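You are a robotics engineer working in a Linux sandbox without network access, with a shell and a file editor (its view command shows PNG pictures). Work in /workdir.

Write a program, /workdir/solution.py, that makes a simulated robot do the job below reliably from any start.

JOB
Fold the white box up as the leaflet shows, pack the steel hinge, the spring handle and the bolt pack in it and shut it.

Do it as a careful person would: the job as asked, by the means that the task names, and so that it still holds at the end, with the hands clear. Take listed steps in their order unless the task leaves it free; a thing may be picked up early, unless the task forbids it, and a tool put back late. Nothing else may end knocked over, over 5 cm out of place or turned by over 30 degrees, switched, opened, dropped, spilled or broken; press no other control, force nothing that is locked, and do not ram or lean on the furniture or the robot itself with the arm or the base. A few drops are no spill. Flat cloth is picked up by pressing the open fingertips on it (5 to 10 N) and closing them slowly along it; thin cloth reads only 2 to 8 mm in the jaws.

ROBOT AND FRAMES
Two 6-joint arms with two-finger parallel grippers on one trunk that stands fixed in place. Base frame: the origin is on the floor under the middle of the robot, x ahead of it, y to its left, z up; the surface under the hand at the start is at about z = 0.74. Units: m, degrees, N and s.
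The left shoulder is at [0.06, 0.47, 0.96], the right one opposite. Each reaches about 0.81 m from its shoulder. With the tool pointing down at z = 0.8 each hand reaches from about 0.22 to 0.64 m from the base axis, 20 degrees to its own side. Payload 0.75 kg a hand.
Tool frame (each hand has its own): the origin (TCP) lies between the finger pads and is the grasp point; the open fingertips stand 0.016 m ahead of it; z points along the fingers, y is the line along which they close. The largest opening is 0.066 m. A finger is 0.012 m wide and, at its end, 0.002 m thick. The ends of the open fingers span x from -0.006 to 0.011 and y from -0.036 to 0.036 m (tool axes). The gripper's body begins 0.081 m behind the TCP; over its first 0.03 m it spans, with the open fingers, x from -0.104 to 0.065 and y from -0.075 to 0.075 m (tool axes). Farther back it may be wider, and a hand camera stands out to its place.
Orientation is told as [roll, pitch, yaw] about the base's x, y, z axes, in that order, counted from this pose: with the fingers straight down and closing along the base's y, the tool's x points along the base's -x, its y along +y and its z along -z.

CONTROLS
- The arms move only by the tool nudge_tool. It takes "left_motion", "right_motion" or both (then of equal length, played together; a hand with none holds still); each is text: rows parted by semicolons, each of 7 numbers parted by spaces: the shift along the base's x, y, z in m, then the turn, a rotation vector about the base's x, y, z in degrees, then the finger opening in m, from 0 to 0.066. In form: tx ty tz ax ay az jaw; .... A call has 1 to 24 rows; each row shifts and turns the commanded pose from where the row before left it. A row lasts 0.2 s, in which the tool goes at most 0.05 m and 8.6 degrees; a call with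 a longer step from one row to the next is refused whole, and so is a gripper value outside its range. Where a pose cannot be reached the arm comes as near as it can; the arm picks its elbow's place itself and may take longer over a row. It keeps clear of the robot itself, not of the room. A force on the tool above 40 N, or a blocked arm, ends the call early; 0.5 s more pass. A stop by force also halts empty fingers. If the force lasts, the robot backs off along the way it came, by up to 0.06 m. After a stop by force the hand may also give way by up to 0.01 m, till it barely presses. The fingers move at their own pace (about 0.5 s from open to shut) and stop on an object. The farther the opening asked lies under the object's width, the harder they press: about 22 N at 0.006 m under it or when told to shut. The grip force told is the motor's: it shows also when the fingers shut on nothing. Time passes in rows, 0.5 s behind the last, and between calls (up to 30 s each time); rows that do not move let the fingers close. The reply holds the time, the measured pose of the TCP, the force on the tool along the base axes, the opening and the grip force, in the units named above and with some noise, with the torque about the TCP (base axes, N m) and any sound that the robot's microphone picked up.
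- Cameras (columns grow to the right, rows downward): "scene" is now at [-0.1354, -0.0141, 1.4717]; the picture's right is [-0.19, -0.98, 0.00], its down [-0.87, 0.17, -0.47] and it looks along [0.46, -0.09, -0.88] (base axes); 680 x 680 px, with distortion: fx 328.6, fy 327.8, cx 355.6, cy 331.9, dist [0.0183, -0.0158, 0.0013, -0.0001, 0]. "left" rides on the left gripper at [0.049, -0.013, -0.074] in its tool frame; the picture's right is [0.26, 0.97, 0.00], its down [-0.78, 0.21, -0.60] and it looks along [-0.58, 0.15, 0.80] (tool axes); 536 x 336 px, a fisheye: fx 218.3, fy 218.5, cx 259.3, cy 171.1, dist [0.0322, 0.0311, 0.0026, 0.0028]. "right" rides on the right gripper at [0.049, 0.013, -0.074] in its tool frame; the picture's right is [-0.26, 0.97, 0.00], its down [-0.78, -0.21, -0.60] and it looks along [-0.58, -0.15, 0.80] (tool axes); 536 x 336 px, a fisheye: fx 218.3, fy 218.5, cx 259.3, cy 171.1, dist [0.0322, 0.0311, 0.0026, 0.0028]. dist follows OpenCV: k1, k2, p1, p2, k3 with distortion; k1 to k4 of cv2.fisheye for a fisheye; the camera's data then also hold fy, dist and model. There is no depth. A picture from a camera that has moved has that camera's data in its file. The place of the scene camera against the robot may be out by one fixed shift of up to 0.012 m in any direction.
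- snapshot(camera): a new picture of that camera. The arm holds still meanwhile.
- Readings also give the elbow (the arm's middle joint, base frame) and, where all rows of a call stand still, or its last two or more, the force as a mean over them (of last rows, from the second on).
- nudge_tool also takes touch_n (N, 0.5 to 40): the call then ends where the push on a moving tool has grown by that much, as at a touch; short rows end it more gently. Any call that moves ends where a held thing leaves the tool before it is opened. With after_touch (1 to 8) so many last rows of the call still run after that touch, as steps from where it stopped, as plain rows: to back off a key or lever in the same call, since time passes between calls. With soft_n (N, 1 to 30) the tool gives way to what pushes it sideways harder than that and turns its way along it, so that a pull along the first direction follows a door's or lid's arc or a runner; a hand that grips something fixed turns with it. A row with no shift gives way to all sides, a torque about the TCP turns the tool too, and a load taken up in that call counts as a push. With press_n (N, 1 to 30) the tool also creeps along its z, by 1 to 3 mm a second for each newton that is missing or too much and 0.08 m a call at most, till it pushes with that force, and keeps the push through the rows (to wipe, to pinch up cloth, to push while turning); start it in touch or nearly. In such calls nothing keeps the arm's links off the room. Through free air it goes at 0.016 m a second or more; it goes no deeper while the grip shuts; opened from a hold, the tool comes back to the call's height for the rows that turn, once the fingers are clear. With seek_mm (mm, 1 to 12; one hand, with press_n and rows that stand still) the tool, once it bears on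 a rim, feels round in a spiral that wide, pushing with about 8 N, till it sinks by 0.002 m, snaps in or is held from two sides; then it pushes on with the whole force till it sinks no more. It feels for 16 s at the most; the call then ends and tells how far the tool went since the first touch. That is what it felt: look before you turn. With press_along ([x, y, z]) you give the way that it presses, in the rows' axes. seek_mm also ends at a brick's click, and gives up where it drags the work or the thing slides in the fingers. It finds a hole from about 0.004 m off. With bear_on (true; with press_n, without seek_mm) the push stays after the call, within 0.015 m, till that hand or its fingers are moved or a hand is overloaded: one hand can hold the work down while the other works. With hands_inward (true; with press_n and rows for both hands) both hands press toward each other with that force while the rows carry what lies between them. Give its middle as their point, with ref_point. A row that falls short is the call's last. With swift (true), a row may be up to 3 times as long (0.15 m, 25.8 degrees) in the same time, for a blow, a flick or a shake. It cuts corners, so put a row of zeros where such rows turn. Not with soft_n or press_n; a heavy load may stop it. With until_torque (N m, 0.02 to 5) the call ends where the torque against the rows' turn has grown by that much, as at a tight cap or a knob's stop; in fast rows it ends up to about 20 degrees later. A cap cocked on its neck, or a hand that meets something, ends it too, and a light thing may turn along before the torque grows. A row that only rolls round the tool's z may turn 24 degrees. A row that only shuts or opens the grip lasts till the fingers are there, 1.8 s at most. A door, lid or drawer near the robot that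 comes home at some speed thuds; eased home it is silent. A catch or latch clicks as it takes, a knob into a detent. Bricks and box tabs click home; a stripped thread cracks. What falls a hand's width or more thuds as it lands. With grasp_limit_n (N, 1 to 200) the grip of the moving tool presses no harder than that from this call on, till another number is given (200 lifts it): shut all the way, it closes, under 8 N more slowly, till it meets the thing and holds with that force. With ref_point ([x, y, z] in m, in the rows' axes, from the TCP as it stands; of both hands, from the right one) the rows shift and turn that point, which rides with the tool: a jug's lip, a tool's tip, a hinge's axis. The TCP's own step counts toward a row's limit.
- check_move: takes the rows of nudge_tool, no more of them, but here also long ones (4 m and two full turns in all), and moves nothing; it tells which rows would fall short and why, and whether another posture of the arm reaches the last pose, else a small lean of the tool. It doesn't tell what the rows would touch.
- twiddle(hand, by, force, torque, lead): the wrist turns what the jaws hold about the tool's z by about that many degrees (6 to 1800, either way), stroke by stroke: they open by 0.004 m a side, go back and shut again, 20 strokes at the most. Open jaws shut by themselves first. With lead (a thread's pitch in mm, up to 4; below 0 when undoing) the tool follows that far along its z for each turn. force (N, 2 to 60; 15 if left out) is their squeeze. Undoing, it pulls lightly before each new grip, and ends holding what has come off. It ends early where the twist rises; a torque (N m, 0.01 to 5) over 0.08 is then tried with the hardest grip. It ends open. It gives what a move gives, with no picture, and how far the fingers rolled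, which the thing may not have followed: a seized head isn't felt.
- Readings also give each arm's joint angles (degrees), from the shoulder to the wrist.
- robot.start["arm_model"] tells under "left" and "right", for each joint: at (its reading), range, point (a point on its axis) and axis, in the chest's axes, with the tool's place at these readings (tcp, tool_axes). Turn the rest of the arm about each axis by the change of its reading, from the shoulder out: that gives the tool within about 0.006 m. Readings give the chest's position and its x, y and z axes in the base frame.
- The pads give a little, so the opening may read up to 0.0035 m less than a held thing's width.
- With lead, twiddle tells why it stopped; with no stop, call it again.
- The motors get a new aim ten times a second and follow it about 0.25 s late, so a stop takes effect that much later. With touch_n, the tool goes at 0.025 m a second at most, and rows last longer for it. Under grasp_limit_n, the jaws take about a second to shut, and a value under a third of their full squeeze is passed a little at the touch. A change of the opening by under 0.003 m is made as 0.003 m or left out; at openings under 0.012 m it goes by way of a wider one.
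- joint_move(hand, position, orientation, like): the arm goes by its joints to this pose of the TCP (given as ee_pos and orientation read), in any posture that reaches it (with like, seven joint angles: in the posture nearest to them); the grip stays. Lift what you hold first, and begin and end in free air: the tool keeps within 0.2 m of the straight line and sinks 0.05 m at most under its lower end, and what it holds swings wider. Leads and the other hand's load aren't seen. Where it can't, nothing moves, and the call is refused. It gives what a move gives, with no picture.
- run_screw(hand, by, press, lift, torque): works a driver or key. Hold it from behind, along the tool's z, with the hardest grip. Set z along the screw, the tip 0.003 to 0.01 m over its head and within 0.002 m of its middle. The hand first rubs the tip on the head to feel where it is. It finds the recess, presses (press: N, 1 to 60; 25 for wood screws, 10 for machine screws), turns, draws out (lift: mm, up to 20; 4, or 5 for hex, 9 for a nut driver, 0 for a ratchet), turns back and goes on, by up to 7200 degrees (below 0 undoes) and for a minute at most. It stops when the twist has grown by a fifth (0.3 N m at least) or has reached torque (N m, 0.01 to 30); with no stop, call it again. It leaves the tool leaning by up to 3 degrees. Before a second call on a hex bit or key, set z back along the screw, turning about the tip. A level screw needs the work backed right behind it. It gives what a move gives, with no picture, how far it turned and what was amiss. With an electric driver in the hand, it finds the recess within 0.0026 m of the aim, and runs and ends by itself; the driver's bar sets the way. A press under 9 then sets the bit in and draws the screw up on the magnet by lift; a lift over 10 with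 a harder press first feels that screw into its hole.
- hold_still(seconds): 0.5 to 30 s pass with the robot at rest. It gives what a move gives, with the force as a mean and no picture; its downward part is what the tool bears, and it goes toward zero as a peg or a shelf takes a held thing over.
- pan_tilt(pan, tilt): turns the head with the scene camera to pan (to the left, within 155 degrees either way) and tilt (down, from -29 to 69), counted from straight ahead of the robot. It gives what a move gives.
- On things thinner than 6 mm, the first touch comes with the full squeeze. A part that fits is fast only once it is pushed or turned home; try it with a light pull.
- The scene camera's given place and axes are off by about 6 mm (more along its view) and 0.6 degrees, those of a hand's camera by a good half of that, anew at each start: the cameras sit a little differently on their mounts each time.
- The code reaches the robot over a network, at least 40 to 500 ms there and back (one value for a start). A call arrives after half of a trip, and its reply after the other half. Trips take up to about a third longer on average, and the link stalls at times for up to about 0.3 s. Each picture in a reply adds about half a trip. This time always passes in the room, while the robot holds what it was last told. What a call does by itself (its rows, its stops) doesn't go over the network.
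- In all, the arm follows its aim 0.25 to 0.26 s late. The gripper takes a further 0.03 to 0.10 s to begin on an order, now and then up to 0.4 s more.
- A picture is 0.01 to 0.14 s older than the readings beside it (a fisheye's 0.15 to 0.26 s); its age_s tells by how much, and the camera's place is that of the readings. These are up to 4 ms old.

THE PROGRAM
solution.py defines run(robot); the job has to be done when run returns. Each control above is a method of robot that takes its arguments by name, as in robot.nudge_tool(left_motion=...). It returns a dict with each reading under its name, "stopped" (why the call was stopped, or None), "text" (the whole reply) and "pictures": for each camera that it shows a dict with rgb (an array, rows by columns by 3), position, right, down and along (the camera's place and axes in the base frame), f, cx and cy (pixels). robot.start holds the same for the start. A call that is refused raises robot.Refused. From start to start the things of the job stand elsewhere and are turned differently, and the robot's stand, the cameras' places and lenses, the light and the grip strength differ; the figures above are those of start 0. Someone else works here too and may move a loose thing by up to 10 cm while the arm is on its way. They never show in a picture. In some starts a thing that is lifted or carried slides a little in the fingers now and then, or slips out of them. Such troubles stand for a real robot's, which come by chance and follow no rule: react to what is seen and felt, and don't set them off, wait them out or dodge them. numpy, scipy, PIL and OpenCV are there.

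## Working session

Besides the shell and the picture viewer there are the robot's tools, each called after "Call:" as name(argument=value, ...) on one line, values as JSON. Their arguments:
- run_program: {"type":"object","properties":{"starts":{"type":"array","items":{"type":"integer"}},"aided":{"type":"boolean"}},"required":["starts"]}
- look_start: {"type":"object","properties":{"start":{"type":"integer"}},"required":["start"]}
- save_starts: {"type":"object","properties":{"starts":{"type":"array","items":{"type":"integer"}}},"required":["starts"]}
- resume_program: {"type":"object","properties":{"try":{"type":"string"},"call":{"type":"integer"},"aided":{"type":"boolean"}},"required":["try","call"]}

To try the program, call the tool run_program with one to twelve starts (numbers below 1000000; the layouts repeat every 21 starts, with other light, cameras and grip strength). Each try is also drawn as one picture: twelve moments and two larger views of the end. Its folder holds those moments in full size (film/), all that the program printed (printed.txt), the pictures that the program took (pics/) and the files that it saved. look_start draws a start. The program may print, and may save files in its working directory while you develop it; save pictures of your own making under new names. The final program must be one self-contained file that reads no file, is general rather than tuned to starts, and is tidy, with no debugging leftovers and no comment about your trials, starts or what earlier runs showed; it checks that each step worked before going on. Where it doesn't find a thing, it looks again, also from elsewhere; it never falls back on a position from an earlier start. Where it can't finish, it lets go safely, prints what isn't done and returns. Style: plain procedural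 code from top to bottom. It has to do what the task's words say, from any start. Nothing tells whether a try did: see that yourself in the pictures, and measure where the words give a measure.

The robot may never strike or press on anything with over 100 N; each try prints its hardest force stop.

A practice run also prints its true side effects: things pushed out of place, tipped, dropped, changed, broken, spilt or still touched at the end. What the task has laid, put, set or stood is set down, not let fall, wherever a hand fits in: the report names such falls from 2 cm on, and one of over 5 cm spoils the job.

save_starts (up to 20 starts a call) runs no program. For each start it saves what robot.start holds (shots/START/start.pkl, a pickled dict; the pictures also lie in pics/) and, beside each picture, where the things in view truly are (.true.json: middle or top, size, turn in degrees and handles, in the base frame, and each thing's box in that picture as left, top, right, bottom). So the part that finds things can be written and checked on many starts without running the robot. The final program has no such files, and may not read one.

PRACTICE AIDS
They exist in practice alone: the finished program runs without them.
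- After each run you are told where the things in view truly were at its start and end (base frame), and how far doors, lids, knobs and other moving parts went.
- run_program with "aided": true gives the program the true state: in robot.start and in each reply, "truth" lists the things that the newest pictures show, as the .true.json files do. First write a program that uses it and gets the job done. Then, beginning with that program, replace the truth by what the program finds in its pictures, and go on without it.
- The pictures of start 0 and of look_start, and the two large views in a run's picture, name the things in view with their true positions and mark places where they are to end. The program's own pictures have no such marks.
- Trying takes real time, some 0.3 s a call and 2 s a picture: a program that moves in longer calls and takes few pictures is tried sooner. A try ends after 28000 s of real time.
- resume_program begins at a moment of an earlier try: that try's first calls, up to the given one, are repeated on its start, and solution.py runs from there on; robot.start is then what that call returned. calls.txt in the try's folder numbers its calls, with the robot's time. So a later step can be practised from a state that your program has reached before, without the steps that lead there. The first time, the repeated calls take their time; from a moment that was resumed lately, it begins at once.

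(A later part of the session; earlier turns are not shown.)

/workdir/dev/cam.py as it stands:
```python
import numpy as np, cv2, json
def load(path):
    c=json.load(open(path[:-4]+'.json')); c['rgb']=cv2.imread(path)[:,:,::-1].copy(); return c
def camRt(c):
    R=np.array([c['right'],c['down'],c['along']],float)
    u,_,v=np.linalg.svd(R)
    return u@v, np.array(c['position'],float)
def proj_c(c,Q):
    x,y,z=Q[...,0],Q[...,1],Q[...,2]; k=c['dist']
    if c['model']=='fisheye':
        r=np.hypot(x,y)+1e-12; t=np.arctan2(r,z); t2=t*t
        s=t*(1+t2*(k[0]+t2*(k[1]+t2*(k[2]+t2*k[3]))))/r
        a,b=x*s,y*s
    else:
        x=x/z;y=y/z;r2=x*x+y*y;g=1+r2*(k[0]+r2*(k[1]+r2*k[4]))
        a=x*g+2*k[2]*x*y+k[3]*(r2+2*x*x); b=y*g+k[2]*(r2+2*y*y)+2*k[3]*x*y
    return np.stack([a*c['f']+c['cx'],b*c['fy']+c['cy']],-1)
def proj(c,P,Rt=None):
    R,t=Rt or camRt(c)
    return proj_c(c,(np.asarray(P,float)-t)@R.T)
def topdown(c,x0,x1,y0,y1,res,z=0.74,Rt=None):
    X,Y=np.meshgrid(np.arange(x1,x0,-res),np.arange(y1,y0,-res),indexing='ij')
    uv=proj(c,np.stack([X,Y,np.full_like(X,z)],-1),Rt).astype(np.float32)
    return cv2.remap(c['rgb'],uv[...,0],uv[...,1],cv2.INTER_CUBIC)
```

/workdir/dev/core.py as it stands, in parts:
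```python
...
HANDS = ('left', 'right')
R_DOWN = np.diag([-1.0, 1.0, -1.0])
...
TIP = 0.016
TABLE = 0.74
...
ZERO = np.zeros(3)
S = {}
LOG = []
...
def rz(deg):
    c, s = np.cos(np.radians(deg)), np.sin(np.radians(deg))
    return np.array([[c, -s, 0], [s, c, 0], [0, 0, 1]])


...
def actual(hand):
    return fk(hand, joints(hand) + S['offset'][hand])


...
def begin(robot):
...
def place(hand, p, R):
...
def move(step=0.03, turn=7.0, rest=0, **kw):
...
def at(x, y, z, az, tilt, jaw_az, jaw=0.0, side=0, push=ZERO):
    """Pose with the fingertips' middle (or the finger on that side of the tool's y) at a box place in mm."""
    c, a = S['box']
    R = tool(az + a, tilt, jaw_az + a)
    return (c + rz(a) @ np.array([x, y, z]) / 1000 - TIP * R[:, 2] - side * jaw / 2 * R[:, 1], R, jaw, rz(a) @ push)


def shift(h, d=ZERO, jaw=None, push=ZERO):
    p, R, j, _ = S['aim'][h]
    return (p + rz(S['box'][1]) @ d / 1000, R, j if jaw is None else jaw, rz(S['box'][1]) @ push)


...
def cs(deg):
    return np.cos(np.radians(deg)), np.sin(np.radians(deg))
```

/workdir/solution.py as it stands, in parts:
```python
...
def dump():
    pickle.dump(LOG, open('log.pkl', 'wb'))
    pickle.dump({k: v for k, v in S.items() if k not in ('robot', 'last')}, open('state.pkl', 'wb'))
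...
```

View /workdir/dev/m.png

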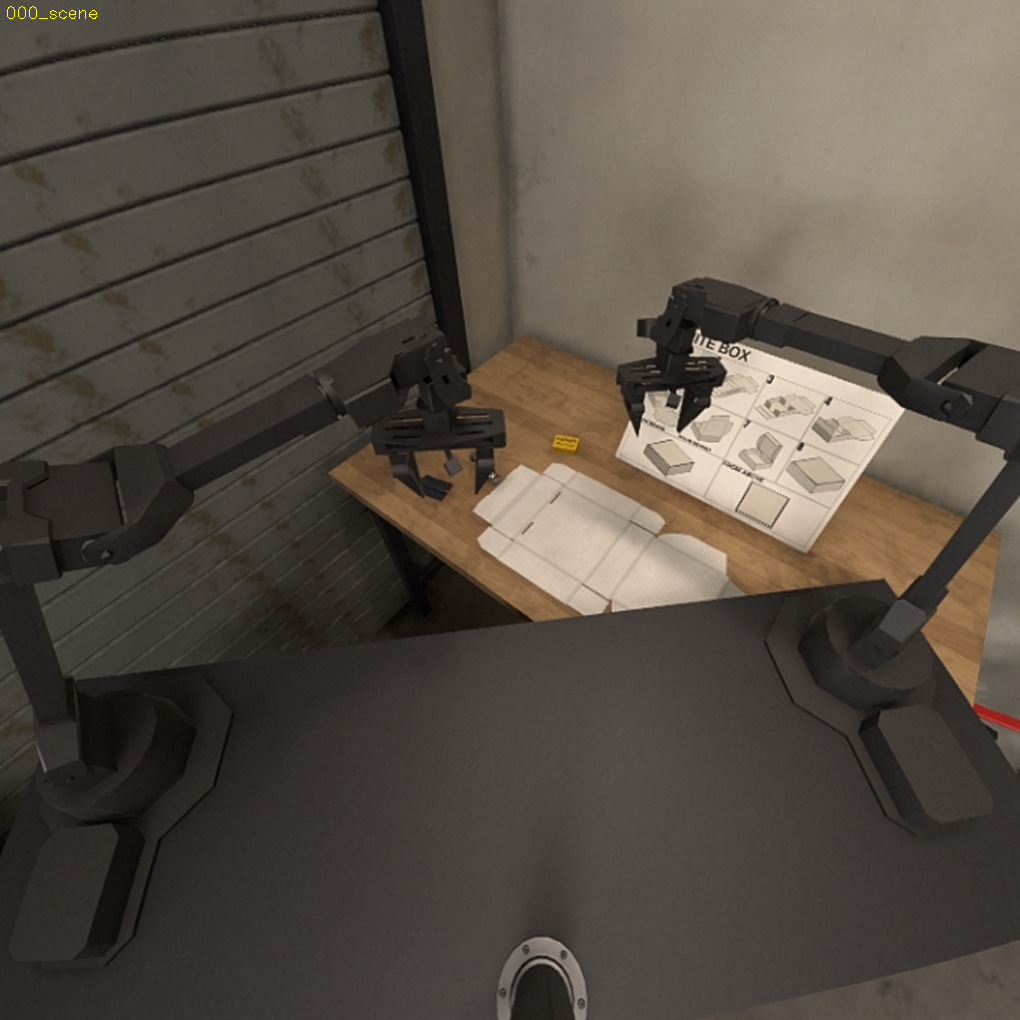

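View /workdir/dev/m0.png

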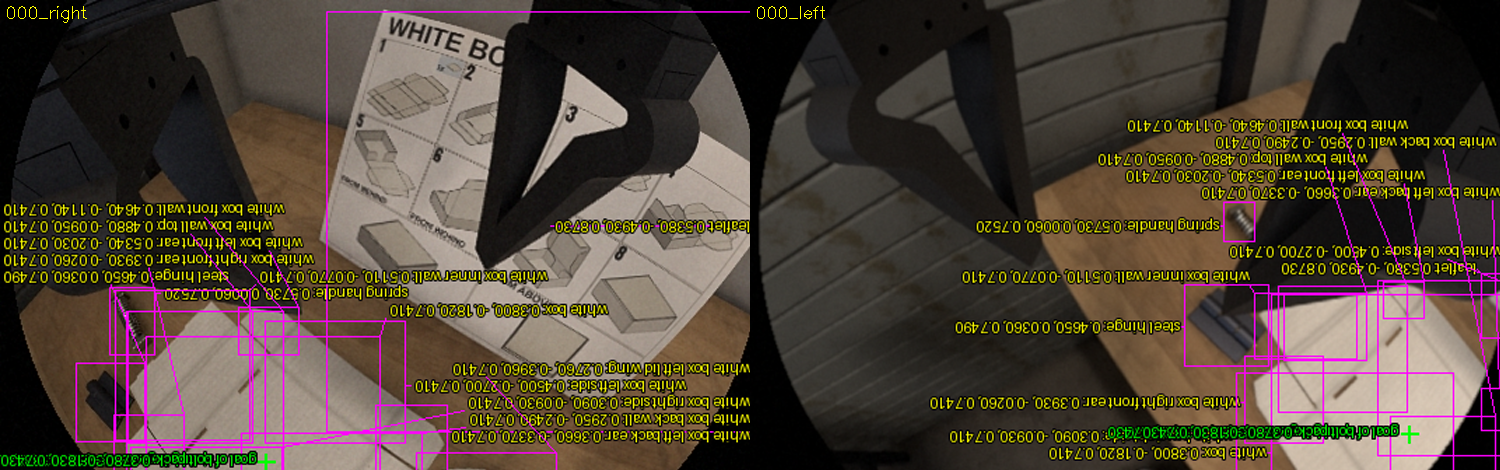

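```bash
cd /workdir/dev; cat > t1.py <<'E'
from cam import *
import sys
ims=[]
for s in (5,0,2,3,4,8,15,18):
    c=load(f'/workdir/shots/{s}/pics/000_scene.png')
    res=0.002
    N,Sg=np.meshgrid(np.arange(0.05,0.85,res),np.arange(0.75,-0.25,-res))
    uv=proj(c,np.stack([(Sg+N)*.7071,(Sg-N)*.7071,0*N+.74],-1)).astype(np.float32)
    im=cv2.remap(c['rgb'],uv[...,0],uv[...,1],cv2.INTER_CUBIC)[:,:,::-1].copy()
    for n in np.arange(.1,.81,.1): cv2.line(im,(int((n-.05)/res),0),(int((n-.05)/res),8),(0,255,255))
    for n in np.arange(-.2,.71,.1): cv2.line(im,(0,int((.75-n)/res)),(8,int((.75-n)/res)),(0,255,255))
    cv2.line(im,(int(.15/res),0),(int(.15/res),500),(0,255,0))
    cv2.putText(im,str(s),(20,25),0,.7,(0,255,255),2); ims.append(im)
cv2.imwrite('m.png',np.vstack([np.hstack(ims[:4]),np.hstack(ims[4:])]))
E
python3 t1.py; cat ../runs/021_start5/calls.txt | cut -c1-150 | head -30; cat e2.py | head -40
```

```text
1 0.9 s joint_move
2 1.7 s joint_move
3 6.4 s nudge_tool
4 8.2 s nudge_tool
5 9.6 s nudge_tool
6 13.1 s nudge_tool
7 16.0 s nudge_tool
8 18.4 s nudge_tool
9 18.5 s snapshot
10 20.6 s nudge_tool
11 20.7 s snapshot
12 22.2 s nudge_tool
13 23.6 s nudge_tool
14 29.2 s hold_still
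15 31.1 s nudge_tool
16 32.9 s nudge_tool
17 38.5 s hold_still
18 40.7 s nudge_tool
19 43.0 s nudge_tool
20 48.6 s hold_still
21 51.4 s nudge_tool
22 54.2 s nudge_tool
23 59.8 s hold_still
24 63.1 s nudge_tool
25 66.4 s nudge_tool
26 72.0 s hold_still
27 72.9 s joint_move
28 73.8 s joint_move
29 73.9 s snapshot
30 77.0 s nudge_tool

def run(robot):
    begin(robot); rng = np.random.default_rng(int(robot.start['left_ee_pos'][0] * 1e4)); S['box'] = true_box()
    c, a = S['box']; LOG.append({'truth': truth()})
    park = {'left': (np.array([0.33, 0.3, 0.98]), R_DOWN, 0.066), 'right': (np.array([0.3, -0.52, 1.06]), R_DOWN, 0.066)}
    for h in HANDS: place(h, *park[h][:2])
    for h in HANDS:
        cam_dir = np.array([-0.58, 0.15 if h == 'left' else -0.15, 0.8])
        move(**{h: (np.array([0.36, -0.3 if h == 'right' else 0.1, 0.98]), R_DOWN, 0.066)})
        for k in range(14):
            while True:
                p = np.array([rng.uniform(0.28, 0.56), rng.uniform(-0.3, 0.1), rng.uniform(0.80, 0.93)])
                R = tool(rng.uniform(-180, 180), rng.uniform(0, 45), rng.uniform(-180, 180))
                q, d = ik(h, p, R)
                if not (d < 0.585 and 25 < q[4] < 115 and abs(q[3]) < 80 and abs(q[5]) < 150 and q[1] < 64): continue
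                w = p - 0.12 * R[:, 2]
                if w[0] < 0.31 or (w[0] - 0.478) * 0.63 - (w[1] + 0.40) * 0.78 > -0.08: continue
                o = p + R @ [0.049, 0, -0.074]; v = unit(c + rz(a) @ [0.02, 0, 0] - o)
                if v @ R @ unit([-0.3, cam_dir[1], 0.95]) > 0.96 and o[2] > 0.88: break
            q0 = ik(h, *S['cmd'][h][:2])[0]
            path = [fk(h, q0 + (q - q0) * s) for s in np.linspace(0, 1, 7)[1:]]
            path = [(pp + [0, 0, 0.05 * np.sin(np.pi * s) + max(0, 0.8 - pp[2])], RR, 0.066) for (pp, RR), s in zip(path, np.linspace(0, 1, 7)[1:])]
            path = [w for w in path[:-1] if ik(h, *w[:2])[1] < 0.595] + path[-1:]
            if not move(**{h: path}): place(h, p, R)
            for i in range(2):
                dq = rng.choice([-1, 1], 6) * np.array([1.5, 1.5, 1.5, 3, 3, 3])
                move(**{h: fk(h, q + dq) + (0.066,)}, step=0.02)
            snap(h)
        move(**{h: shift(h, [0, 0, 0.01])})
        place(h, *park[h][:2])
    snap('scene')
    dump()
```

View /workdir/dev/m.png

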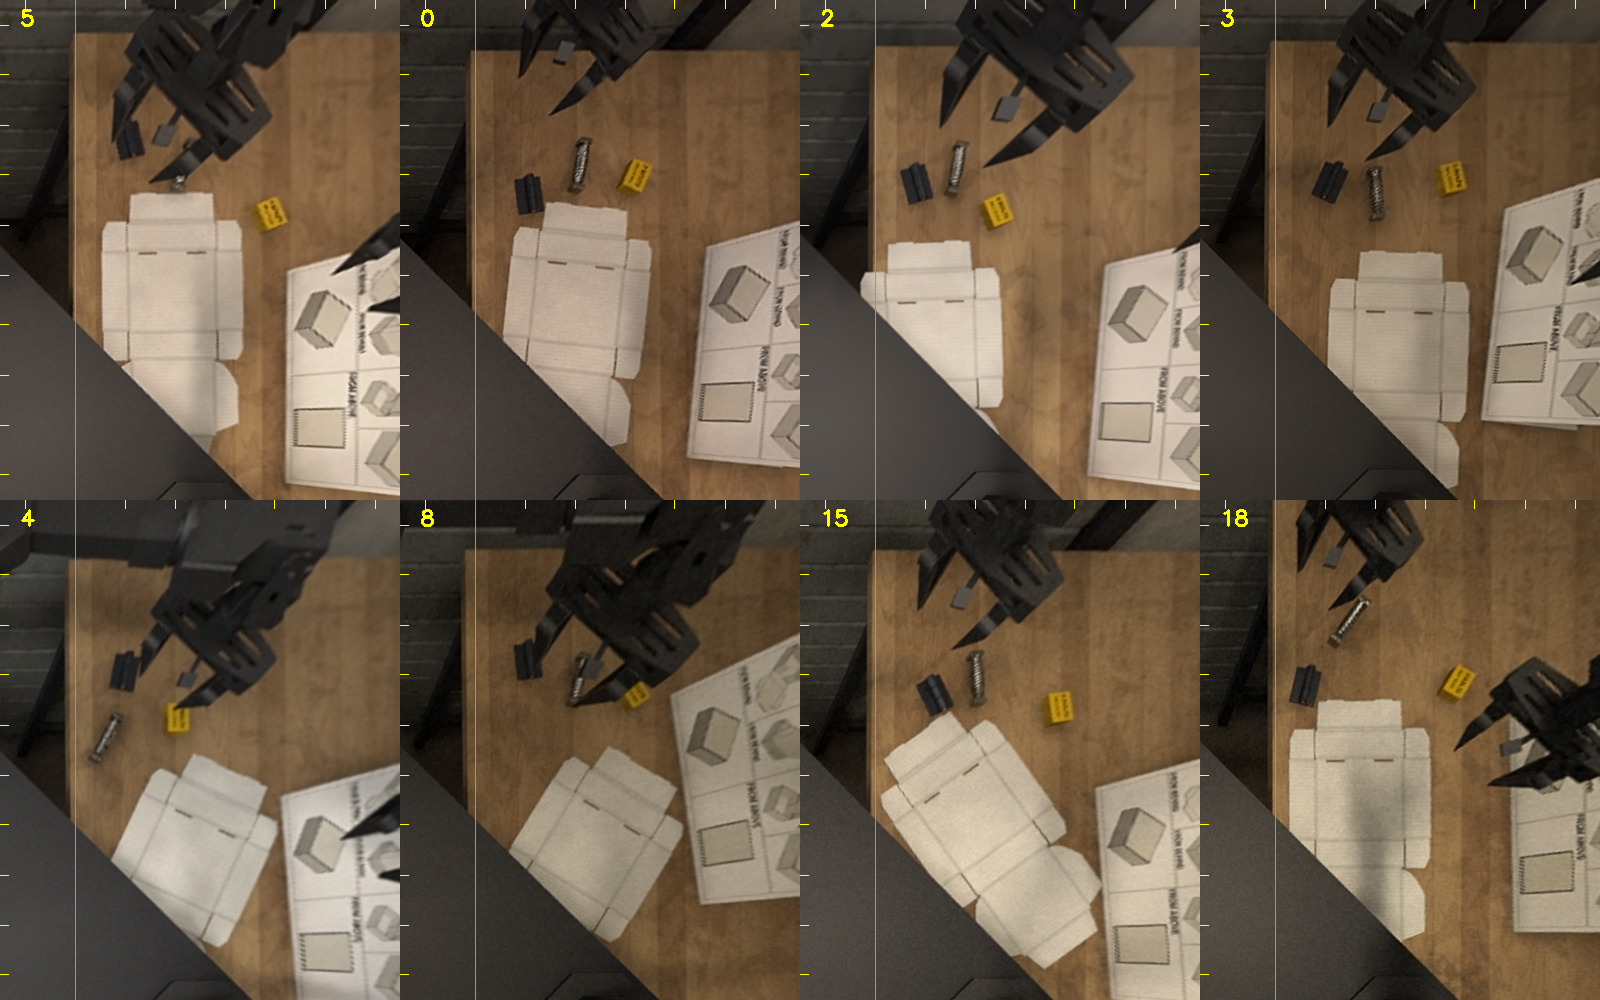

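```bash
cd /workdir/dev; cat > dbg.py <<'E'

import pickle, base64, traceback
T = {}
STATES = {}
SHORT = {'right side': 'RS', 'left side': 'LS', 'right front ear': 'RF', 'left front ear': 'LF', 'right back ear': 'RB', 'left back ear': 'LB', 'front wall': 'FW', 'wall top': 'WT', 'inner wall': 'IW', 'back wall': 'BW', 'lid': 'LID', 'left lid wing': 'LW', 'right lid wing': 'RW', 'lid flap': 'FL'}
def slim(rep): return {k: v for k, v in rep.items() if k not in ('pictures', 'text')}
class Proxy:
    def __init__(s, r): s.r = r; s.start = r.start; s.Refused = r.Refused
    def __getattr__(s, k):
        def f(**kw):
            rep = getattr(s.r, k)(**kw); S['calls'] = S.get('calls', 0) + 1
            truth(rep)
            if k == 'snapshot': LOG.append({'snap': kw['camera'], 'n': S['calls'], 'pic': rep['pictures'][kw['camera']], 'rep': slim(S['last']), 'T': dict(T)})
            elif k != 'check_move':
                odd = [l[:200] for l in rep['text'].split('\n') if l and not l.startswith(('clock', 'left_', 'right_', 'chest', 'head', 'stops so far')) and 'joints allow' not in l]
                if odd: print('   !!', S['calls'], odd)
            return rep
        return f
def record(rep): pass
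def snap(c): return S['robot'].snapshot(camera=c)['pictures'][c]
def truth(rep=None):
    for t in (rep or S['last']).get('truth', []): T[t['name'].replace('white box ', '')] = t
    return T
def true_box():
    t = truth()['white box']; a = t['yaw'] - 90.0
    return np.array([t['centre'][0], t['centre'][1], 0.74]), (a + 180) % 360 - 180
def ang(k): return truth()[[n for n, v in SHORT.items() if v == k][0]]['now']
def log(tag, hands=()):
    t = truth(); r = S['last']
    if 'white box' not in t: return print(tag)
    c, a = true_box()
    s = '%3d %-7s s%.0f n%.0f a%.0f%s |' % (S['calls'], tag, (c[0] + c[1]) * 707.1, (c[0] - c[1]) * 707.1, a, ' TILT%s' % t['white box']['tilt'] if t['white box']['tilt'] else '')
    s += ' '.join('%s%.0f' % (v, t[k]['now']) for k, v in SHORT.items() if k in t and abs(t[k]['now']) > 0.9)
    for h in HANDS:
        if h[0] not in hands: continue
        p, R = actual(h); pc = S['aim'][h][0]
        f = lambda v: ','.join('%.0f' % x for x in v)
        s += ' | %s %s e %s F %s j%.0f' % (h[0], f(rz(-a) @ (p + TIP * R[:, 2] - c) * 1000), f(rz(-a) @ (p - pc) * 1000), f(rz(-a) @ r[h + '_contact_force']), r[h + '_opening'] * 1000)
    print(s)
def run(robot):
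    robot = Proxy(robot); todo = list(STAGES)
    if RESUME:
        S.update(pickle.loads(base64.b64decode(RESUME[1]))); S.update(robot=robot, last=robot.start)
        todo = RESUME[2] or todo[todo.index(RESUME[0]):]
        snap('scene')
    else:
        S['robot'] = robot; S['last'] = robot.start
    try:
        for name in todo:
            STATES[name] = pickle.dumps({k: v for k, v in S.items() if k not in ('robot', 'last')})
            globals()[name]()
        STATES['end'] = pickle.dumps({k: v for k, v in S.items() if k not in ('robot', 'last')})
    except Exception: print(traceback.format_exc()[-700:])
    pickle.dump(LOG, open('log.pkl', 'wb')); pickle.dump(STATES, open('states.pkl', 'wb'))
E
cat > mk.py <<'E'
#!/usr/bin/env python3
"""mk.py files... [-r RUN STAGE] [-t stage,stage]"""
import sys,pickle,base64,glob,py_compile,argparse
a=argparse.ArgumentParser();a.add_argument('files',nargs='+');a.add_argument('-r',nargs=2);a.add_argument('-t');a=a.parse_args()
src=''.join(open('/workdir/dev/'+f).read() for f in a.files)
if a.r:
    d=sorted(glob.glob('/workdir/runs/%s*'%a.r[0]))[0]; st=pickle.load(open(d+'/states.pkl','rb'))[a.r[1]]
    src+='\nRESUME = %r\n'%((a.r[1],base64.b64encode(st).decode(),a.t.split(',') if a.t else None),)
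    print('try',d.split('/')[-1],'call',pickle.loads(st)['calls'])
else: src+='\nRESUME = None\n'+('STAGES = %r\n'%a.t.split(',') if a.t else '')
open('/workdir/solution.py','w').write(src); py_compile.compile('/workdir/solution.py',doraise=True)
E
chmod +x mk.py
cat > e4.py <<'E'

def wait(s): S['last'] = S['robot'].hold_still(seconds=s)
def look(): S['box'] = true_box()
def lane(s, n): return np.array([(s + n) * 0.7071, (s - n) * 0.7071, TABLE])
def setup():
    begin(S['robot']); snap('scene'); look()
    S['offset'] = {'left': np.array([-0.5, 0.11, -0.25, 0.51, 1.72, -0.79]), 'right': np.array([-1.05, 0.69, -0.82, 2.19, 1.36, -2.05])}
    for h in HANDS: S['aim'][h] = actual(h) + (S['aim'][h][2], ZERO)
    S['edge'] = 0.195
    move(left=(np.array([0.36, 0.28, 0.92]), R_DOWN, 0.06, ZERO))
def drag(c, a, x=-40, y=0, F=5):
    look(); c0, a0 = S['box']
    H = lambda z, F=0: at(x, y, z, 45 - S['box'][1] + 10, 15, 90, 0.06, 0, [0, 0, -F])
    move(right=H(30)); move(right=[H(3), H(3, F)], step=0.01); log('press', 'r')
    path = []
    for s in np.linspace(0, 1, 9)[1:]:
        S['box'] = (c0 + (c - c0) * s, a0 + (a - a0) * s); path.append(H(3, F))
    move(right=path, step=0.015, turn=4); log('dragged', 'r')
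    p, R = actual('right'); p0 = H(3)[0]
    move(right=[(np.r_[p[:2], p0[2]], R, 0.06, np.array([0, 0, -F])), (np.r_[p[:2], p0[2] + 0.025], R, 0.06, ZERO)], step=0.01); log('off', 'r')
def twist():
    drag(lane(0.2, 0.33), 45); drag(lane(0.2, 0.33), 65); drag(lane(0.2, 0.33), 45, F=3)
def bring():
    drag(lane(0.29, S['edge'] + 0.055), 45); look()
def side1():
    R = lambda y, z, t=50: at(-30, y, z, 90, t, 90, 0.06, -1)
    LP = lambda z: at(20, 122, z, -90, 15, 0, 0.05)
    move(left=[LP(80), LP(15)], right=[at(-40, -120, 60, 45, 25, 90, 0.06), R(-175, 30), R(-170, 8)])
    for z in (0, -6, -12):
        move(left=LP(z), step=0.005); log('tilt', 'l'); print(T['left side']['centre'])
    snap('right')
    move(right=[R(-160, 6), R(-118, 10)], step=0.01); log('under', 'r')
    HL = lambda z, F=0: at(20, 30, z, -90, 20, 0, 0.06, 0, [0, 0, -F])
    move(left=[LP(30), HL(35)], step=0.01); log('free'); move(left=[HL(3), HL(3, 7)], step=0.005); log('hold', 'l')
    arc = lambda th: R(-86.5 - 42 * cs(th)[0], 42 * cs(th)[1], max(20, 50 - th / 2))
    move(right=[arc(th) for th in range(20, 131, 10)], step=0.01); wait(8); log('top', 'lr'); snap('scene')
    move(right=[arc(th) for th in range(130, 39, -10)], step=0.01); log('rest')
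STAGES = ['setup', 'twist', 'bring', 'side1']
E
./mk.py core.py dbg.py e4.py
```

```text
(no output)
```

Call:
run_program(starts=[5], aided=true)

```text
start 5: the program ran to its end; ended at 61 s after 32 calls; force stops 1, the hardest at 40 N; side effects: kit box is still touched; picture: runs/022_start5/film.png
truly, at the start (base frame, m): white box middle [0.398, -0.147, 0.742], turned 136.0 degrees; steel hinge middle [0.549, 0.127, 0.749], turned -122.0 degrees; white box inside top [0.397, -0.148, 0.743], turned 136.0 degrees; spring handle middle [0.584, 0.012, 0.752], turned -151.0 degrees; bolt pack middle [0.63, -0.174, 0.75], turned -111.0 degrees; white box left back ear middle [0.404, -0.303, 0.741], turned to 0.0 degrees (shut 90.0, open 0.0); white box left side middle [0.479, -0.226, 0.742], turned to 0.0 degrees (shut 90.0, open 0.0); white box back wall middle [0.322, -0.225, 0.741], turned to 0.0 degrees (shut 90.0, open 0.0); white box left lid wing middle [0.322, -0.372, 0.741], turned to 0.0 degrees (shut 90.0, open 0.0); leaflet middle [0.504, -0.495, 0.873], turned -136.0 degrees; white box lid middle [0.251, -0.298, 0.741], turned to 0.0 degrees (shut 90.0, open 0.0); white box right front ear middle [0.392, 0.009, 0.742], turned to -0.0 degrees (shut 90.0, open 0.0); white box right side middle [0.317, -0.068, 0.742], turned to -0.0 degrees (shut 90.0, open 0.0); white box left front ear middle [0.554, -0.149, 0.742], turned to -0.0 degrees (shut 90.0, open 0.0); white box right back ear middle [0.242, -0.145, 0.741], turned to 0.0 degrees (shut 90.0, open 0.0); white box front wall middle [0.474, -0.07, 0.742], turned to -0.0 degrees (shut 90.0, open 0.0)
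truly, at the end (base frame, m): white box middle [0.391, -0.006, 0.742], turned 135.0 degrees; steel hinge middle [0.563, 0.145, 0.749], turned -136.0 degrees; white box inside top [0.39, -0.007, 0.743], turned 135.0 degrees; spring handle middle [0.616, 0.065, 0.752], turned 137.0 degrees; white box left side middle [0.47, -0.086, 0.745], turned to 7.0 degrees (shut 90.0, open 0.0); white box front wall middle [0.468, 0.07, 0.743], turned to 2.0 degrees (shut 90.0, open 0.0); white box left back ear middle [0.393, -0.161, 0.745], turned to 0.1 degrees (shut 90.0, open 0.0); white box right side middle [0.311, 0.075, 0.739], turned to -6.0 degrees (shut 90.0, open 0.0); white box wall top middle [0.489, 0.091, 0.744], turned to 0.6 degrees (shut 90.0, open 0.0); white box back wall middle [0.314, -0.081, 0.742], turned to 0.1 degrees (shut 90.0, open 0.0); white box right front ear middle [0.388, 0.15, 0.74], turned to 1.7 degrees (shut 90.0, open 0.0); white box left front ear middle [0.547, -0.011, 0.745], turned to -0.1 degrees (shut 90.0, open 0.0); white box inner wall middle [0.51, 0.112, 0.745], turned to 0.4 degrees (shut 90.0, open 0.0); white box right back ear middle [0.235, 0.0, 0.739], turned to 0.2 degrees (shut 90.0, open 0.0); white box left lid wing middle [0.31, -0.229, 0.742], turned to 0.2 degrees (shut 90.0, open 0.0); white box lid middle [0.24, -0.154, 0.742], turned to 0.0 degrees (shut 90.0, open 0.0)
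truly, parts that move: white box left back ear turns from 90 (shut) to 0 (open) degrees: 0 at the start, 0 to 0.2 on the way, 0.1 at the end; white box left side turns from 90 (shut) to 0 (open) degrees: 0 at the start, -1.8 to 22.7 on the way, 7 at the end; white box back wall turns from 90 (shut) to 0 (open) degrees: 0 at the start, -1.3 to 0.7 on the way, 0.1 at the end; white box left lid wing turns from 90 (shut) to 0 (open) degrees: 0 at the start, 0 to 0.2 on the way, 0.2 at the end; white box lid turns from 90 (shut) to 0 (open) degrees: 0 at the start, -0.1 to 0 on the way, 0 at the end; white box right front ear turns from 90 (shut) to 0 (open) degrees: -0 at the start, -0 to 1.7 on the way, 1.7 at the end; white box right side turns from 90 (shut) to 0 (open) degrees: -0 at the start, -35.3 to 0.4 on the way, -6 at the end; white box left front ear turns from 90 (shut) to 0 (open) degrees: -0 at the start, -0.1 to -0 on the way, -0.1 at the end
  6 press   s177 n385 a46 | | r -42,1,4 e -1,1,1 F -6,-0,21 j60
   !! 7 ['stopped in row 3 (right hand): the force on the tool passed its limit at 40 N (the readings are from after the stop); the commanded pose is now the measured one']
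  7 dragged s179 n385 a46 | | r -41,1,4 e 0,0,0 F 1,0,5 j60
  8 off     s179 n385 a46 | | r -37,1,34 e 3,0,6 F -0,-0,-4 j60
 10 press   s179 n385 a46 | | r -42,2,4 e -2,1,1 F -1,0,9 j60
 11 dragged s196 n370 a45 | | r -34,16,4 e -0,-10,1 F -6,-3,9 j60
 12 off     s195 n369 a45 | | r -32,15,31 e 1,-0,3 F -0,-1,-4 j60
 14 press   s196 n370 a45 | | r -41,1,4 e -0,1,1 F 0,1,5 j60
 15 dragged s197 n363 a44 | | r -37,27,4 e 0,-5,1 F -4,-2,4 j60
 16 off     s197 n363 a44 | | r -37,27,31 e 0,-0,3 F 0,1,-5 j60
 18 press   s197 n363 a44 | | r -41,-1,4 e -1,-1,1 F 1,-1,7 j60
 19 dragged s273 n291 a44 | | r -21,24,3 e 2,-17,-0 F -8,-5,11 j60
 20 off     s272 n291 a44 | | r -21,23,26 e -1,-1,-2 F 2,-0,-4 j60
 22 tilt    s272 n288 a44 TILT12 |RS-3 | l 18,118,-2 e -2,-2,-2 F 1,2,5 j50
[0.474, -0.091, 0.785]
 23 tilt    s272 n287 a44 TILT12 |RS-10 | l 18,116,-4 e -3,-2,2 F 3,10,12 j50
[0.473, -0.09, 0.79]
 24 tilt    s272 n285 a44 TILT12 |RS-26 LS-2 BW-1 | l 17,112,-8 e -3,-4,4 F 2,12,15 j50
[0.472, -0.089, 0.791]
 26 under   s272 n274 a44 TILT15 |RS-35 LS-2 | r -29,-154,35 e 0,-37,2 F 6,-11,-2 j60
 27 free    s273 n279 a44 TILT6 |RS-15
 28 hold    s272 n279 a44 |RS-6 LS23 RF1 FW2 | l 15,12,5 e -4,-6,2 F 1,7,22 j60
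 30 top     s273 n280 a45 |RS-6 LS7 RF2 FW2 | l 15,13,5 e -4,-6,2 F 1,7,20 j60 | r -27,-56,48 e 5,-14,5 F -2,-4,9 j60
 32 rest    s272 n281 a45 |RS-6 LS7 RF2 FW2
```

```bash
cd /workdir/dev; python3 - <<'E'
s=open('e4.py').read()
s=s.replace("STAGES =","""def lift(h, dz=30):
    move(**{h: shift(h, [0, 0, dz])}, step=0.015); p, R = actual(h); place(h, p + [0, 0, 0.003], R)
def drag1(x, y, ds, dn, F):
    look(); a0 = S['box'][1]
    H = lambda z: at(x, y, z, 55 - a0, 12, 145 - a0, 0.0)
    move(right=H(30)); move(right=H(5), step=0.01)
    move(right=H(5), rest=3, press_n=F, press_along=[0, 0, -1]); log('press%d' % F, 'r')
    p, R, j, f = S['aim']['right']
    for k in (1, 2):
        move(right=(p + (lane(ds, dn) - lane(0, 0)) * k / 2, R, j, f), step=0.01, press_n=F, press_along=[0, 0, -1]); log('dragged', 'r')
    lift('right', 40); log('off', 'r')
def drags():
    drag1(60, 0, 0.0, -0.08, 3); drag1(-110, 0, 0, -0.08, 3); drag1(-70, 0, 0, 0.08, 6); drag1(-60, 0, -0.08, 0, 1.5); drag1(-60, 0, 0.08, 0, 3); drag1(110, 0, 0, 0.04, 3)
STAGES =""")
open('e4.py','w').write(s)
E
./mk.py core.py dbg.py e4.py -r 022 twist -t drags
```

```text
try 022_start5 call 4
```

Call:
resume_program(try="022_start5", call=4, aided=true)

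```text
start 5: the program ran to its end; ended at 58 s after 43 calls; force stops 0; side effects: none; picture: runs/023_start5/film.png
truly, at the start (base frame, m): white box middle [0.398, -0.147, 0.742], turned 136.0 degrees; steel hinge middle [0.549, 0.127, 0.749], turned -122.0 degrees; white box inside top [0.397, -0.148, 0.743], turned 136.0 degrees; spring handle middle [0.584, 0.012, 0.752], turned -151.0 degrees; bolt pack middle [0.63, -0.174, 0.75], turned -111.0 degrees; white box left back ear middle [0.404, -0.303, 0.741], turned to 0.0 degrees (shut 90.0, open 0.0); white box left side middle [0.479, -0.226, 0.742], turned to 0.0 degrees (shut 90.0, open 0.0); white box back wall middle [0.322, -0.225, 0.741], turned to 0.0 degrees (shut 90.0, open 0.0); white box left lid wing middle [0.322, -0.372, 0.741], turned to 0.0 degrees (shut 90.0, open 0.0); leaflet middle [0.504, -0.495, 0.873], turned -136.0 degrees; white box lid middle [0.251, -0.298, 0.741], turned to 0.0 degrees (shut 90.0, open 0.0); white box right front ear middle [0.392, 0.009, 0.742], turned to -0.0 degrees (shut 90.0, open 0.0); white box right side middle [0.317, -0.068, 0.742], turned to -0.0 degrees (shut 90.0, open 0.0); white box left front ear middle [0.554, -0.149, 0.742], turned to -0.0 degrees (shut 90.0, open 0.0); white box right back ear middle [0.242, -0.145, 0.741], turned to 0.0 degrees (shut 90.0, open 0.0); white box front wall middle [0.474, -0.07, 0.742], turned to -0.0 degrees (shut 90.0, open 0.0)
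truly, at the end (base frame, m): white box middle [0.42, -0.156, 0.742], turned 134.0 degrees; steel hinge middle [0.549, 0.127, 0.749], turned -122.0 degrees; white box inside top [0.419, -0.157, 0.743], turned 134.0 degrees; spring handle middle [0.589, 0.021, 0.752], turned -158.0 degrees; bolt pack middle [0.63, -0.174, 0.75], turned -111.0 degrees; white box front wall middle [0.498, -0.081, 0.742], turned to 0.0 degrees (shut 90.0, open 0.0); white box wall top middle [0.52, -0.06, 0.742], turned to 0.1 degrees (shut 90.0, open 0.0); white box inner wall middle [0.541, -0.04, 0.742], turned to 0.0 degrees (shut 90.0, open 0.0); white box left front ear middle [0.576, -0.163, 0.742], turned to 0.1 degrees (shut 90.0, open 0.0); white box left side middle [0.498, -0.238, 0.742], turned to 0.2 degrees (shut 90.0, open 0.0); white box right front ear middle [0.419, 0.0, 0.742], turned to 0.0 degrees (shut 90.0, open 0.0); white box right side middle [0.342, -0.074, 0.742], turned to 0.1 degrees (shut 90.0, open 0.0); white box back wall middle [0.341, -0.231, 0.742], turned to -0.0 degrees (shut 90.0, open 0.0); white box left back ear middle [0.42, -0.312, 0.742], turned to 0.2 degrees (shut 90.0, open 0.0); white box right back ear middle [0.264, -0.148, 0.742], turned to 0.2 degrees (shut 90.0, open 0.0); white box lid middle [0.267, -0.302, 0.741], turned to 0.0 degrees (shut 90.0, open 0.0)
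truly, parts that move: white box left back ear turns from 90 (shut) to 0 (open) degrees: 0 at the start, 0 to 0.2 on the way, 0.2 at the end; white box left side turns from 90 (shut) to 0 (open) degrees: 0 at the start, 0 to 0.2 on the way, 0.2 at the end; white box back wall turns from 90 (shut) to 0 (open) degrees: 0 at the start, 0 to 0.1 on the way, -0 at the end; white box left lid wing turns from 90 (shut) to 0 (open) degrees: 0 at the start, 0 to 0.1 on the way, 0.1 at the end; white box lid turns from 90 (shut) to 0 (open) degrees: 0 at the start, 0 to 0.1 on the way, 0 at the end; white box right front ear turns from 90 (shut) to 0 (open) degrees: -0 at the start, -0 to -0 on the way, 0 at the end; white box right side turns from 90 (shut) to 0 (open) degrees: -0 at the start, -0 to 0.1 on the way, 0.1 at the end; white box left front ear turns from 90 (shut) to 0 (open) degrees: -0 at the start, -0 to 0.1 on the way, 0.1 at the end
  8 press3  s177 n385 a46 | | r 62,2,1 e 2,2,-4 F -3,1,8 j0
  9 dragged s178 n378 a46 | | r 60,33,2 e 0,1,-3 F -5,-1,2 j0
 10 dragged s180 n365 a46 | | r 61,49,2 e 2,-10,-3 F -6,-3,6 j0
 12 off     s179 n364 a46 | | r 57,58,35 e -1,0,-3 F 0,1,-0 j0
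 15 press3  s180 n364 a46 | | r -114,1,2 e -2,1,-3 F -1,-1,9 j0
 16 dragged s180 n362 a45 | | r -111,36,4 e -1,-0,-1 F -4,-1,2 j0
   !! 17 ["right hand out of reach, approached as far as the arm can: row 3 (row 3: the arm would meet the robot's body; short by 0.006 m and 0.0 degrees)"]
 17 dragged s181 n355 a44 | | r -110,46,2 e 0,0,0 F -4,-3,6 j0
 19 off     s181 n355 a44 | | r -109,53,46 e -1,0,-3 F 2,1,-4 j0
 22 press6  s182 n356 a43 | | r -69,-1,2 e 2,-0,-3 F -4,-1,14 j0
 23 dragged s182 n369 a44 | | r -70,-23,3 e 1,2,-2 F -5,0,2 j0
 24 dragged s186 n394 a45 | | r -71,-33,3 e 4,7,-2 F -2,3,6 j0
 26 off     s185 n395 a45 | | r -73,-38,43 e -0,-0,-3 F 3,-0,-3 j0
 29 press1  s185 n395 a45 | | r -62,0,3 e -2,0,-2 F -2,-1,3 j0
 30 dragged s175 n395 a45 | | r -88,2,3 e 2,2,-2 F 6,0,-1 j0
 31 dragged s161 n395 a45 | | r -110,2,3 e 5,1,-2 F 6,0,1 j0
 33 off     s159 n395 a45 | | r -112,0,41 e 0,-0,-2 F 2,-0,-4 j0
 36 press3  s161 n395 a45 | | r -60,-0,2 e 1,-0,-3 F -3,-1,10 j0
 37 dragged s169 n395 a45 | | r -32,-1,2 e -2,-1,-3 F -6,0,3 j0
 38 dragged s185 n395 a45 | | r -7,-1,2 e -2,-1,-3 F -6,-1,4 j0
 40 off     s185 n395 a45 | | r -6,-1,43 e 0,-0,-2 F 4,-1,-2 j0
 43 press3  s185 n395 a45 | | r 109,-1,1 e -1,-1,-4 F 1,0,8 j0
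 44 dragged s186 n398 a45 | | r 107,-14,1 e -2,4,-4 F -7,1,3 j0
 45 dragged s187 n405 a44 | | r 108,-16,1 e 0,12,-4 F -7,2,5 j0
 47 off     s187 n407 a44 | | r 104,-26,33 e -1,0,-4 F 5,-1,-1 j0
```

```bash
cd /workdir/dev; python3 - <<'E'
s=open('e4.py').read()
s=s.replace("STAGES =","""def drag2(H, ds, dn, F, z0=5):
    look()
    move(right=H(30)); move(right=H(z0), step=0.01)
    move(right=H(z0), rest=3, press_n=F, press_along=[0, 0, -1]); log('press%d' % F, 'r')
    p, R, j, f = S['aim']['right']
    for k in (1, 2):
        move(right=(p + (lane(ds, dn) - lane(0, 0)) * k / 2, R, j, f), step=0.008, press_n=F, press_along=[0, 0, -1]); log('dragged', 'r')
    lift('right', 40); log('off', 'r')
def drags2():
    drag2(lambda z: at(-30, -20, z, 0, 12, 90, 0.06), 0, -0.08, 10)
    drag2(lambda z: at(-30, 0, z, 0, 30, 0, 0.06, -1), 0, 0.08, 10)
    drag2(lambda z: at(30, -47, z, 0, 8, 0, 0.06, 1), 0.09, 0, 5)
    drag2(lambda z: at(-60, -150, z, 30, 8, 180, 0.06, 0), 0.04, -0.1, 4, 3)
STAGES =""")
open('e4.py','w').write(s)
E
./mk.py core.py dbg.py e4.py -r 022 twist -t drags2
```

```text
try 022_start5 call 4
```

Call:
resume_program(try="022_start5", call=4, aided=true)

```text
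start 5: the program ran to its end; ended at 46 s after 29 calls; force stops 0; side effects: none; picture: runs/024_start5/film.png
truly, at the start (base frame, m): white box middle [0.398, -0.147, 0.742], turned 136.0 degrees; steel hinge middle [0.549, 0.127, 0.749], turned -122.0 degrees; white box inside top [0.397, -0.148, 0.743], turned 136.0 degrees; spring handle middle [0.584, 0.012, 0.752], turned -151.0 degrees; bolt pack middle [0.63, -0.174, 0.75], turned -111.0 degrees; white box left back ear middle [0.404, -0.303, 0.741], turned to 0.0 degrees (shut 90.0, open 0.0); white box left side middle [0.479, -0.226, 0.742], turned to 0.0 degrees (shut 90.0, open 0.0); white box back wall middle [0.322, -0.225, 0.741], turned to 0.0 degrees (shut 90.0, open 0.0); white box left lid wing middle [0.322, -0.372, 0.741], turned to 0.0 degrees (shut 90.0, open 0.0); leaflet middle [0.504, -0.495, 0.873], turned -136.0 degrees; white box lid middle [0.251, -0.298, 0.741], turned to 0.0 degrees (shut 90.0, open 0.0); white box right front ear middle [0.392, 0.009, 0.742], turned to -0.0 degrees (shut 90.0, open 0.0); white box right side middle [0.317, -0.068, 0.742], turned to -0.0 degrees (shut 90.0, open 0.0); white box left front ear middle [0.554, -0.149, 0.742], turned to -0.0 degrees (shut 90.0, open 0.0); white box right back ear middle [0.242, -0.145, 0.741], turned to 0.0 degrees (shut 90.0, open 0.0); white box front wall middle [0.474, -0.07, 0.742], turned to -0.0 degrees (shut 90.0, open 0.0)
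truly, at the end (base frame, m): white box middle [0.421, -0.093, 0.741], turned 136.0 degrees; steel hinge middle [0.549, 0.127, 0.749], turned -122.0 degrees; white box inside top [0.42, -0.095, 0.743], turned 136.0 degrees; spring handle middle [0.614, 0.045, 0.752], turned 176.0 degrees; bolt pack middle [0.63, -0.174, 0.75], turned -111.0 degrees; white box left side middle [0.503, -0.172, 0.742], turned to 0.3 degrees (shut 90.0, open 0.0); white box left back ear middle [0.428, -0.249, 0.742], turned to 0.3 degrees (shut 90.0, open 0.0); white box left front ear middle [0.577, -0.094, 0.742], turned to -0.0 degrees (shut 90.0, open 0.0); white box back wall middle [0.346, -0.171, 0.741], turned to 0.0 degrees (shut 90.0, open 0.0); white box front wall middle [0.496, -0.015, 0.742], turned to 0.0 degrees (shut 90.0, open 0.0); white box wall top middle [0.517, 0.006, 0.742], turned to 0.2 degrees (shut 90.0, open 0.0); white box inner wall middle [0.537, 0.027, 0.742], turned to 0.2 degrees (shut 90.0, open 0.0); white box left lid wing middle [0.346, -0.319, 0.742], turned to 0.1 degrees (shut 90.0, open 0.0); white box right side middle [0.339, -0.015, 0.742], turned to 0.2 degrees (shut 90.0, open 0.0); white box lid middle [0.275, -0.246, 0.741], turned to -0.0 degrees (shut 90.0, open 0.0); white box right back ear middle [0.265, -0.093, 0.742], turned to 0.2 degrees (shut 90.0, open 0.0)
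truly, parts that move: white box left back ear turns from 90 (shut) to 0 (open) degrees: 0 at the start, 0 to 0.3 on the way, 0.3 at the end; white box left side turns from 90 (shut) to 0 (open) degrees: 0 at the start, 0 to 0.3 on the way, 0.3 at the end; white box back wall turns from 90 (shut) to 0 (open) degrees: 0 at the start, 0 to 0.1 on the way, 0 at the end; white box left lid wing turns from 90 (shut) to 0 (open) degrees: 0 at the start, 0 to 0.1 on the way, 0.1 at the end; white box lid turns from 90 (shut) to 0 (open) degrees: 0 at the start, -0.2 to 0 on the way, -0 at the end; white box right front ear turns from 90 (shut) to 0 (open) degrees: -0 at the start, -0 to -0 on the way, -0 at the end; white box right side turns from 90 (shut) to 0 (open) degrees: -0 at the start, -0 to 0.2 on the way, 0.2 at the end; white box left front ear turns from 90 (shut) to 0 (open) degrees: -0 at the start, -0 to -0 on the way, -0 at the end
  8 press10 s179 n385 a46 | | r -32,-19,2 e -1,1,-3 F -7,1,18 j60
  9 dragged s182 n373 a45 | | r -31,-5,2 e 3,-12,-3 F -3,-5,12 j60
 10 dragged s185 n342 a43 | | r -30,2,2 e 7,-13,-3 F -3,-4,10 j60
 12 off     s184 n339 a43 | | r -37,12,37 e -0,-1,-2 F 2,1,-2 j60
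 15 press10 s187 n339 a43 | | r -9,-1,16 e -1,-0,-4 F -9,-1,14 j60
 16 dragged s192 n351 a43 | | r -6,-23,19 e 5,5,-2 F -4,2,8 j60
   !! 17 ["right hand out of reach, approached as far as the arm can: row 3 (row 3: the arm can't take that pose from this posture; short by 0.002 m and 0.0 degrees)"]
 17 dragged s197 n362 a43 | | r -1,-16,23 e 0,0,0 F -6,7,15 j59
 19 off     s197 n363 a43 | | r -5,-38,56 e -1,-1,-4 F 2,-1,-2 j60
 22 press5  s197 n363 a43 | | r 2,-48,5 e 2,-1,4 F -0,1,6 j60
 23 dragged s211 n363 a44 | | r 29,-49,4 e -2,-3,3 F -8,1,7 j60
 24 dragged s232 n363 a46 | | r 51,-51,4 e -1,-3,3 F -10,-0,6 j60
 26 off     s232 n363 a46 | | r 49,-49,38 e -0,-0,-3 F 5,-1,-1 j60
   !! 27 ['right hand out of reach, approached as far as the arm can: row 15 (row 15: joint 6 at its end (1 is at the shoulder); short by 0.005 m and 7.0 degrees)']
   !! 28 ['right hand out of reach, approached as far as the arm can: row 1 (row 1: joint 6 at its end (1 is at the shoulder); short by 0.011 m and 6.0 degrees)']
   !! 29 ['right hand out of reach, approached as far as the arm can: row 1 (row 1: joint 6 at its end (1 is at the shoulder); short by 0.011 m and 6.0 degrees)']
 29 press4  s232 n363 a46 | | r -13,-107,33 e 0,0,0 F 8,-1,-2 j60
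   !! 30 ['right hand out of reach, approached as far as the arm can: row 1 (row 1: joint 6 at its end (1 is at the shoulder); short by 0.008 m and 1.0 degrees)']
 30 dragged s232 n363 a46 | | r -12,-107,35 e 0,0,0 F 6,-1,-3 j60
   !! 31 ['right hand out of reach, approached as far as the arm can: row 1 (row 1: joint 6 at its end (1 is at the shoulder); short by 0.008 m and 1.0 degrees)']
 31 dragged s232 n363 a46 | | r -12,-107,35 e 0,0,0 F 3,-1,-3 j60
   !! 32 ['right hand out of reach, approached as far as the arm can: row 3 (row 3: joint 6 at its end (1 is at the shoulder); short by 0.013 m and 1.0 degrees)']
 33 off     s232 n363 a46 | | r -2,-108,78 e -0,0,-3 F 3,-0,0 j60
```

```bash
cd /workdir/dev; python3 - <<'E'
s=open('e4.py').read()
s=s.replace("STAGES =","""def drags3():
    look(); F = 5
    H = lambda x, z: at(x, -47, z, 0, 12, 0, 0.06, -1)
    move(right=H(55, 30)); move(right=H(55, 5), step=0.01)
    move(right=H(55, 5), rest=3, press_n=F, press_along=[0, 0, -1]); log('press%d' % F, 'r'); snap('right')
    for x in (75, 95, 115, 135):
        move(right=H(x, 5), step=0.004, press_n=F, press_along=[0, 0, -1]); log('dragged', 'r')
    snap('right')
    lift('right', 40); log('off', 'r')
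    drag2(lambda z: at(-60, -150, z, 30, 8, 0, 0.06, 0), 0.04, -0.1, 4, 3)
STAGES =""")
open('e4.py','w').write(s)
E
./mk.py core.py dbg.py e4.py -r 022 twist -t drags3
```

```text
try 022_start5 call 4
```

Call:
resume_program(try="022_start5", call=4, aided=true)

```text
start 5: the program ran to its end; ended at 30 s after 19 calls; force stops 0; side effects: none; picture: runs/025_start5/film.png
truly, at the start (base frame, m): white box middle [0.398, -0.147, 0.742], turned 136.0 degrees; steel hinge middle [0.549, 0.127, 0.749], turned -122.0 degrees; white box inside top [0.397, -0.148, 0.743], turned 136.0 degrees; spring handle middle [0.584, 0.012, 0.752], turned -151.0 degrees; bolt pack middle [0.63, -0.174, 0.75], turned -111.0 degrees; white box left back ear middle [0.404, -0.303, 0.741], turned to 0.0 degrees (shut 90.0, open 0.0); white box left side middle [0.479, -0.226, 0.742], turned to 0.0 degrees (shut 90.0, open 0.0); white box back wall middle [0.322, -0.225, 0.741], turned to 0.0 degrees (shut 90.0, open 0.0); white box left lid wing middle [0.322, -0.372, 0.741], turned to 0.0 degrees (shut 90.0, open 0.0); leaflet middle [0.504, -0.495, 0.873], turned -136.0 degrees; white box lid middle [0.251, -0.298, 0.741], turned to 0.0 degrees (shut 90.0, open 0.0); white box right front ear middle [0.392, 0.009, 0.742], turned to -0.0 degrees (shut 90.0, open 0.0); white box right side middle [0.317, -0.068, 0.742], turned to -0.0 degrees (shut 90.0, open 0.0); white box left front ear middle [0.554, -0.149, 0.742], turned to -0.0 degrees (shut 90.0, open 0.0); white box right back ear middle [0.242, -0.145, 0.741], turned to 0.0 degrees (shut 90.0, open 0.0); white box front wall middle [0.474, -0.07, 0.742], turned to -0.0 degrees (shut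 90.0, open 0.0)
truly, at the end (base frame, m): white box middle [0.384, -0.032, 0.742], turned 145.0 degrees; steel hinge middle [0.55, 0.134, 0.749], turned -125.0 degrees; white box inside top [0.383, -0.033, 0.743], turned 145.0 degrees; spring handle middle [0.62, 0.067, 0.752], turned 160.0 degrees; bolt pack middle [0.63, -0.174, 0.75], turned -111.0 degrees; white box left side middle [0.477, -0.096, 0.742], turned to -0.0 degrees (shut 90.0, open 0.0); white box left back ear middle [0.416, -0.185, 0.742], turned to 0.0 degrees (shut 90.0, open 0.0); white box back wall middle [0.323, -0.121, 0.742], turned to -0.0 degrees (shut 90.0, open 0.0); white box left front ear middle [0.539, -0.008, 0.742], turned to 0.0 degrees (shut 90.0, open 0.0); white box left lid wing middle [0.346, -0.267, 0.742], turned to 0.0 degrees (shut 90.0, open 0.0); white box lid middle [0.264, -0.206, 0.742], turned to 0.0 degrees (shut 90.0, open 0.0); white box front wall middle [0.446, 0.057, 0.742], turned to 0.0 degrees (shut 90.0, open 0.0); white box right front ear middle [0.353, 0.121, 0.742], turned to 0.0 degrees (shut 90.0, open 0.0); white box wall top middle [0.463, 0.082, 0.742], turned to 0.0 degrees (shut 90.0, open 0.0); white box inner wall middle [0.48, 0.106, 0.742], turned to -0.0 degrees (shut 90.0, open 0.0); white box right side middle [0.291, 0.033, 0.742], turned to 0.0 degrees (shut 90.0, open 0.0)
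truly, parts that move: white box left back ear turns from 90 (shut) to 0 (open) degrees: 0 at the start, 0 to 0 on the way, 0 at the end; white box left side turns from 90 (shut) to 0 (open) degrees: 0 at the start, 0 to 0 on the way, -0 at the end; white box back wall turns from 90 (shut) to 0 (open) degrees: 0 at the start, 0 to 0 on the way, -0 at the end; white box left lid wing turns from 90 (shut) to 0 (open) degrees: 0 at the start, 0 to 0 on the way, 0 at the end; white box lid turns from 90 (shut) to 0 (open) degrees: 0 at the start, 0 to 0 on the way, 0 at the end; white box right front ear turns from 90 (shut) to 0 (open) degrees: -0 at the start, -0 to -0 on the way, 0 at the end; white box right side turns from 90 (shut) to 0 (open) degrees: -0 at the start, -0 to -0 on the way, 0 at the end; white box left front ear turns from 90 (shut) to 0 (open) degrees: -0 at the start, -0 to -0 on the way, 0 at the end
  8 press5  s177 n385 a46 | | r 83,-47,6 e -1,0,-5 F -5,0,11 j60
 10 dragged s186 n387 a46 | | r 95,-47,6 e -1,-2,-5 F -10,-0,7 j60
 11 dragged s198 n389 a48 | | r 100,-49,6 e -2,-3,-5 F -10,1,6 j60
 12 dragged s212 n390 a49 | | r 105,-49,3 e -2,-2,-8 F -10,1,4 j60
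 13 dragged s231 n391 a52 | | r 105,-54,3 e -1,-2,-8 F -12,2,6 j60
 16 off     s231 n391 a52 | | r 102,-52,30 e -1,1,-4 F 7,-2,0 j60
 19 press4  s231 n391 a52 | | r -64,-149,1 e -4,1,-2 F -2,1,7 j60
 20 dragged s244 n350 a51 | | r -48,-146,1 e 1,-3,-2 F -5,1,7 j60
 21 dragged s250 n297 a55 | | r -48,-149,1 e -2,-4,-2 F -7,0,6 j60
 23 off     s249 n294 a55 | | r -48,-147,36 e -1,0,-3 F 5,-1,-1 j60
```

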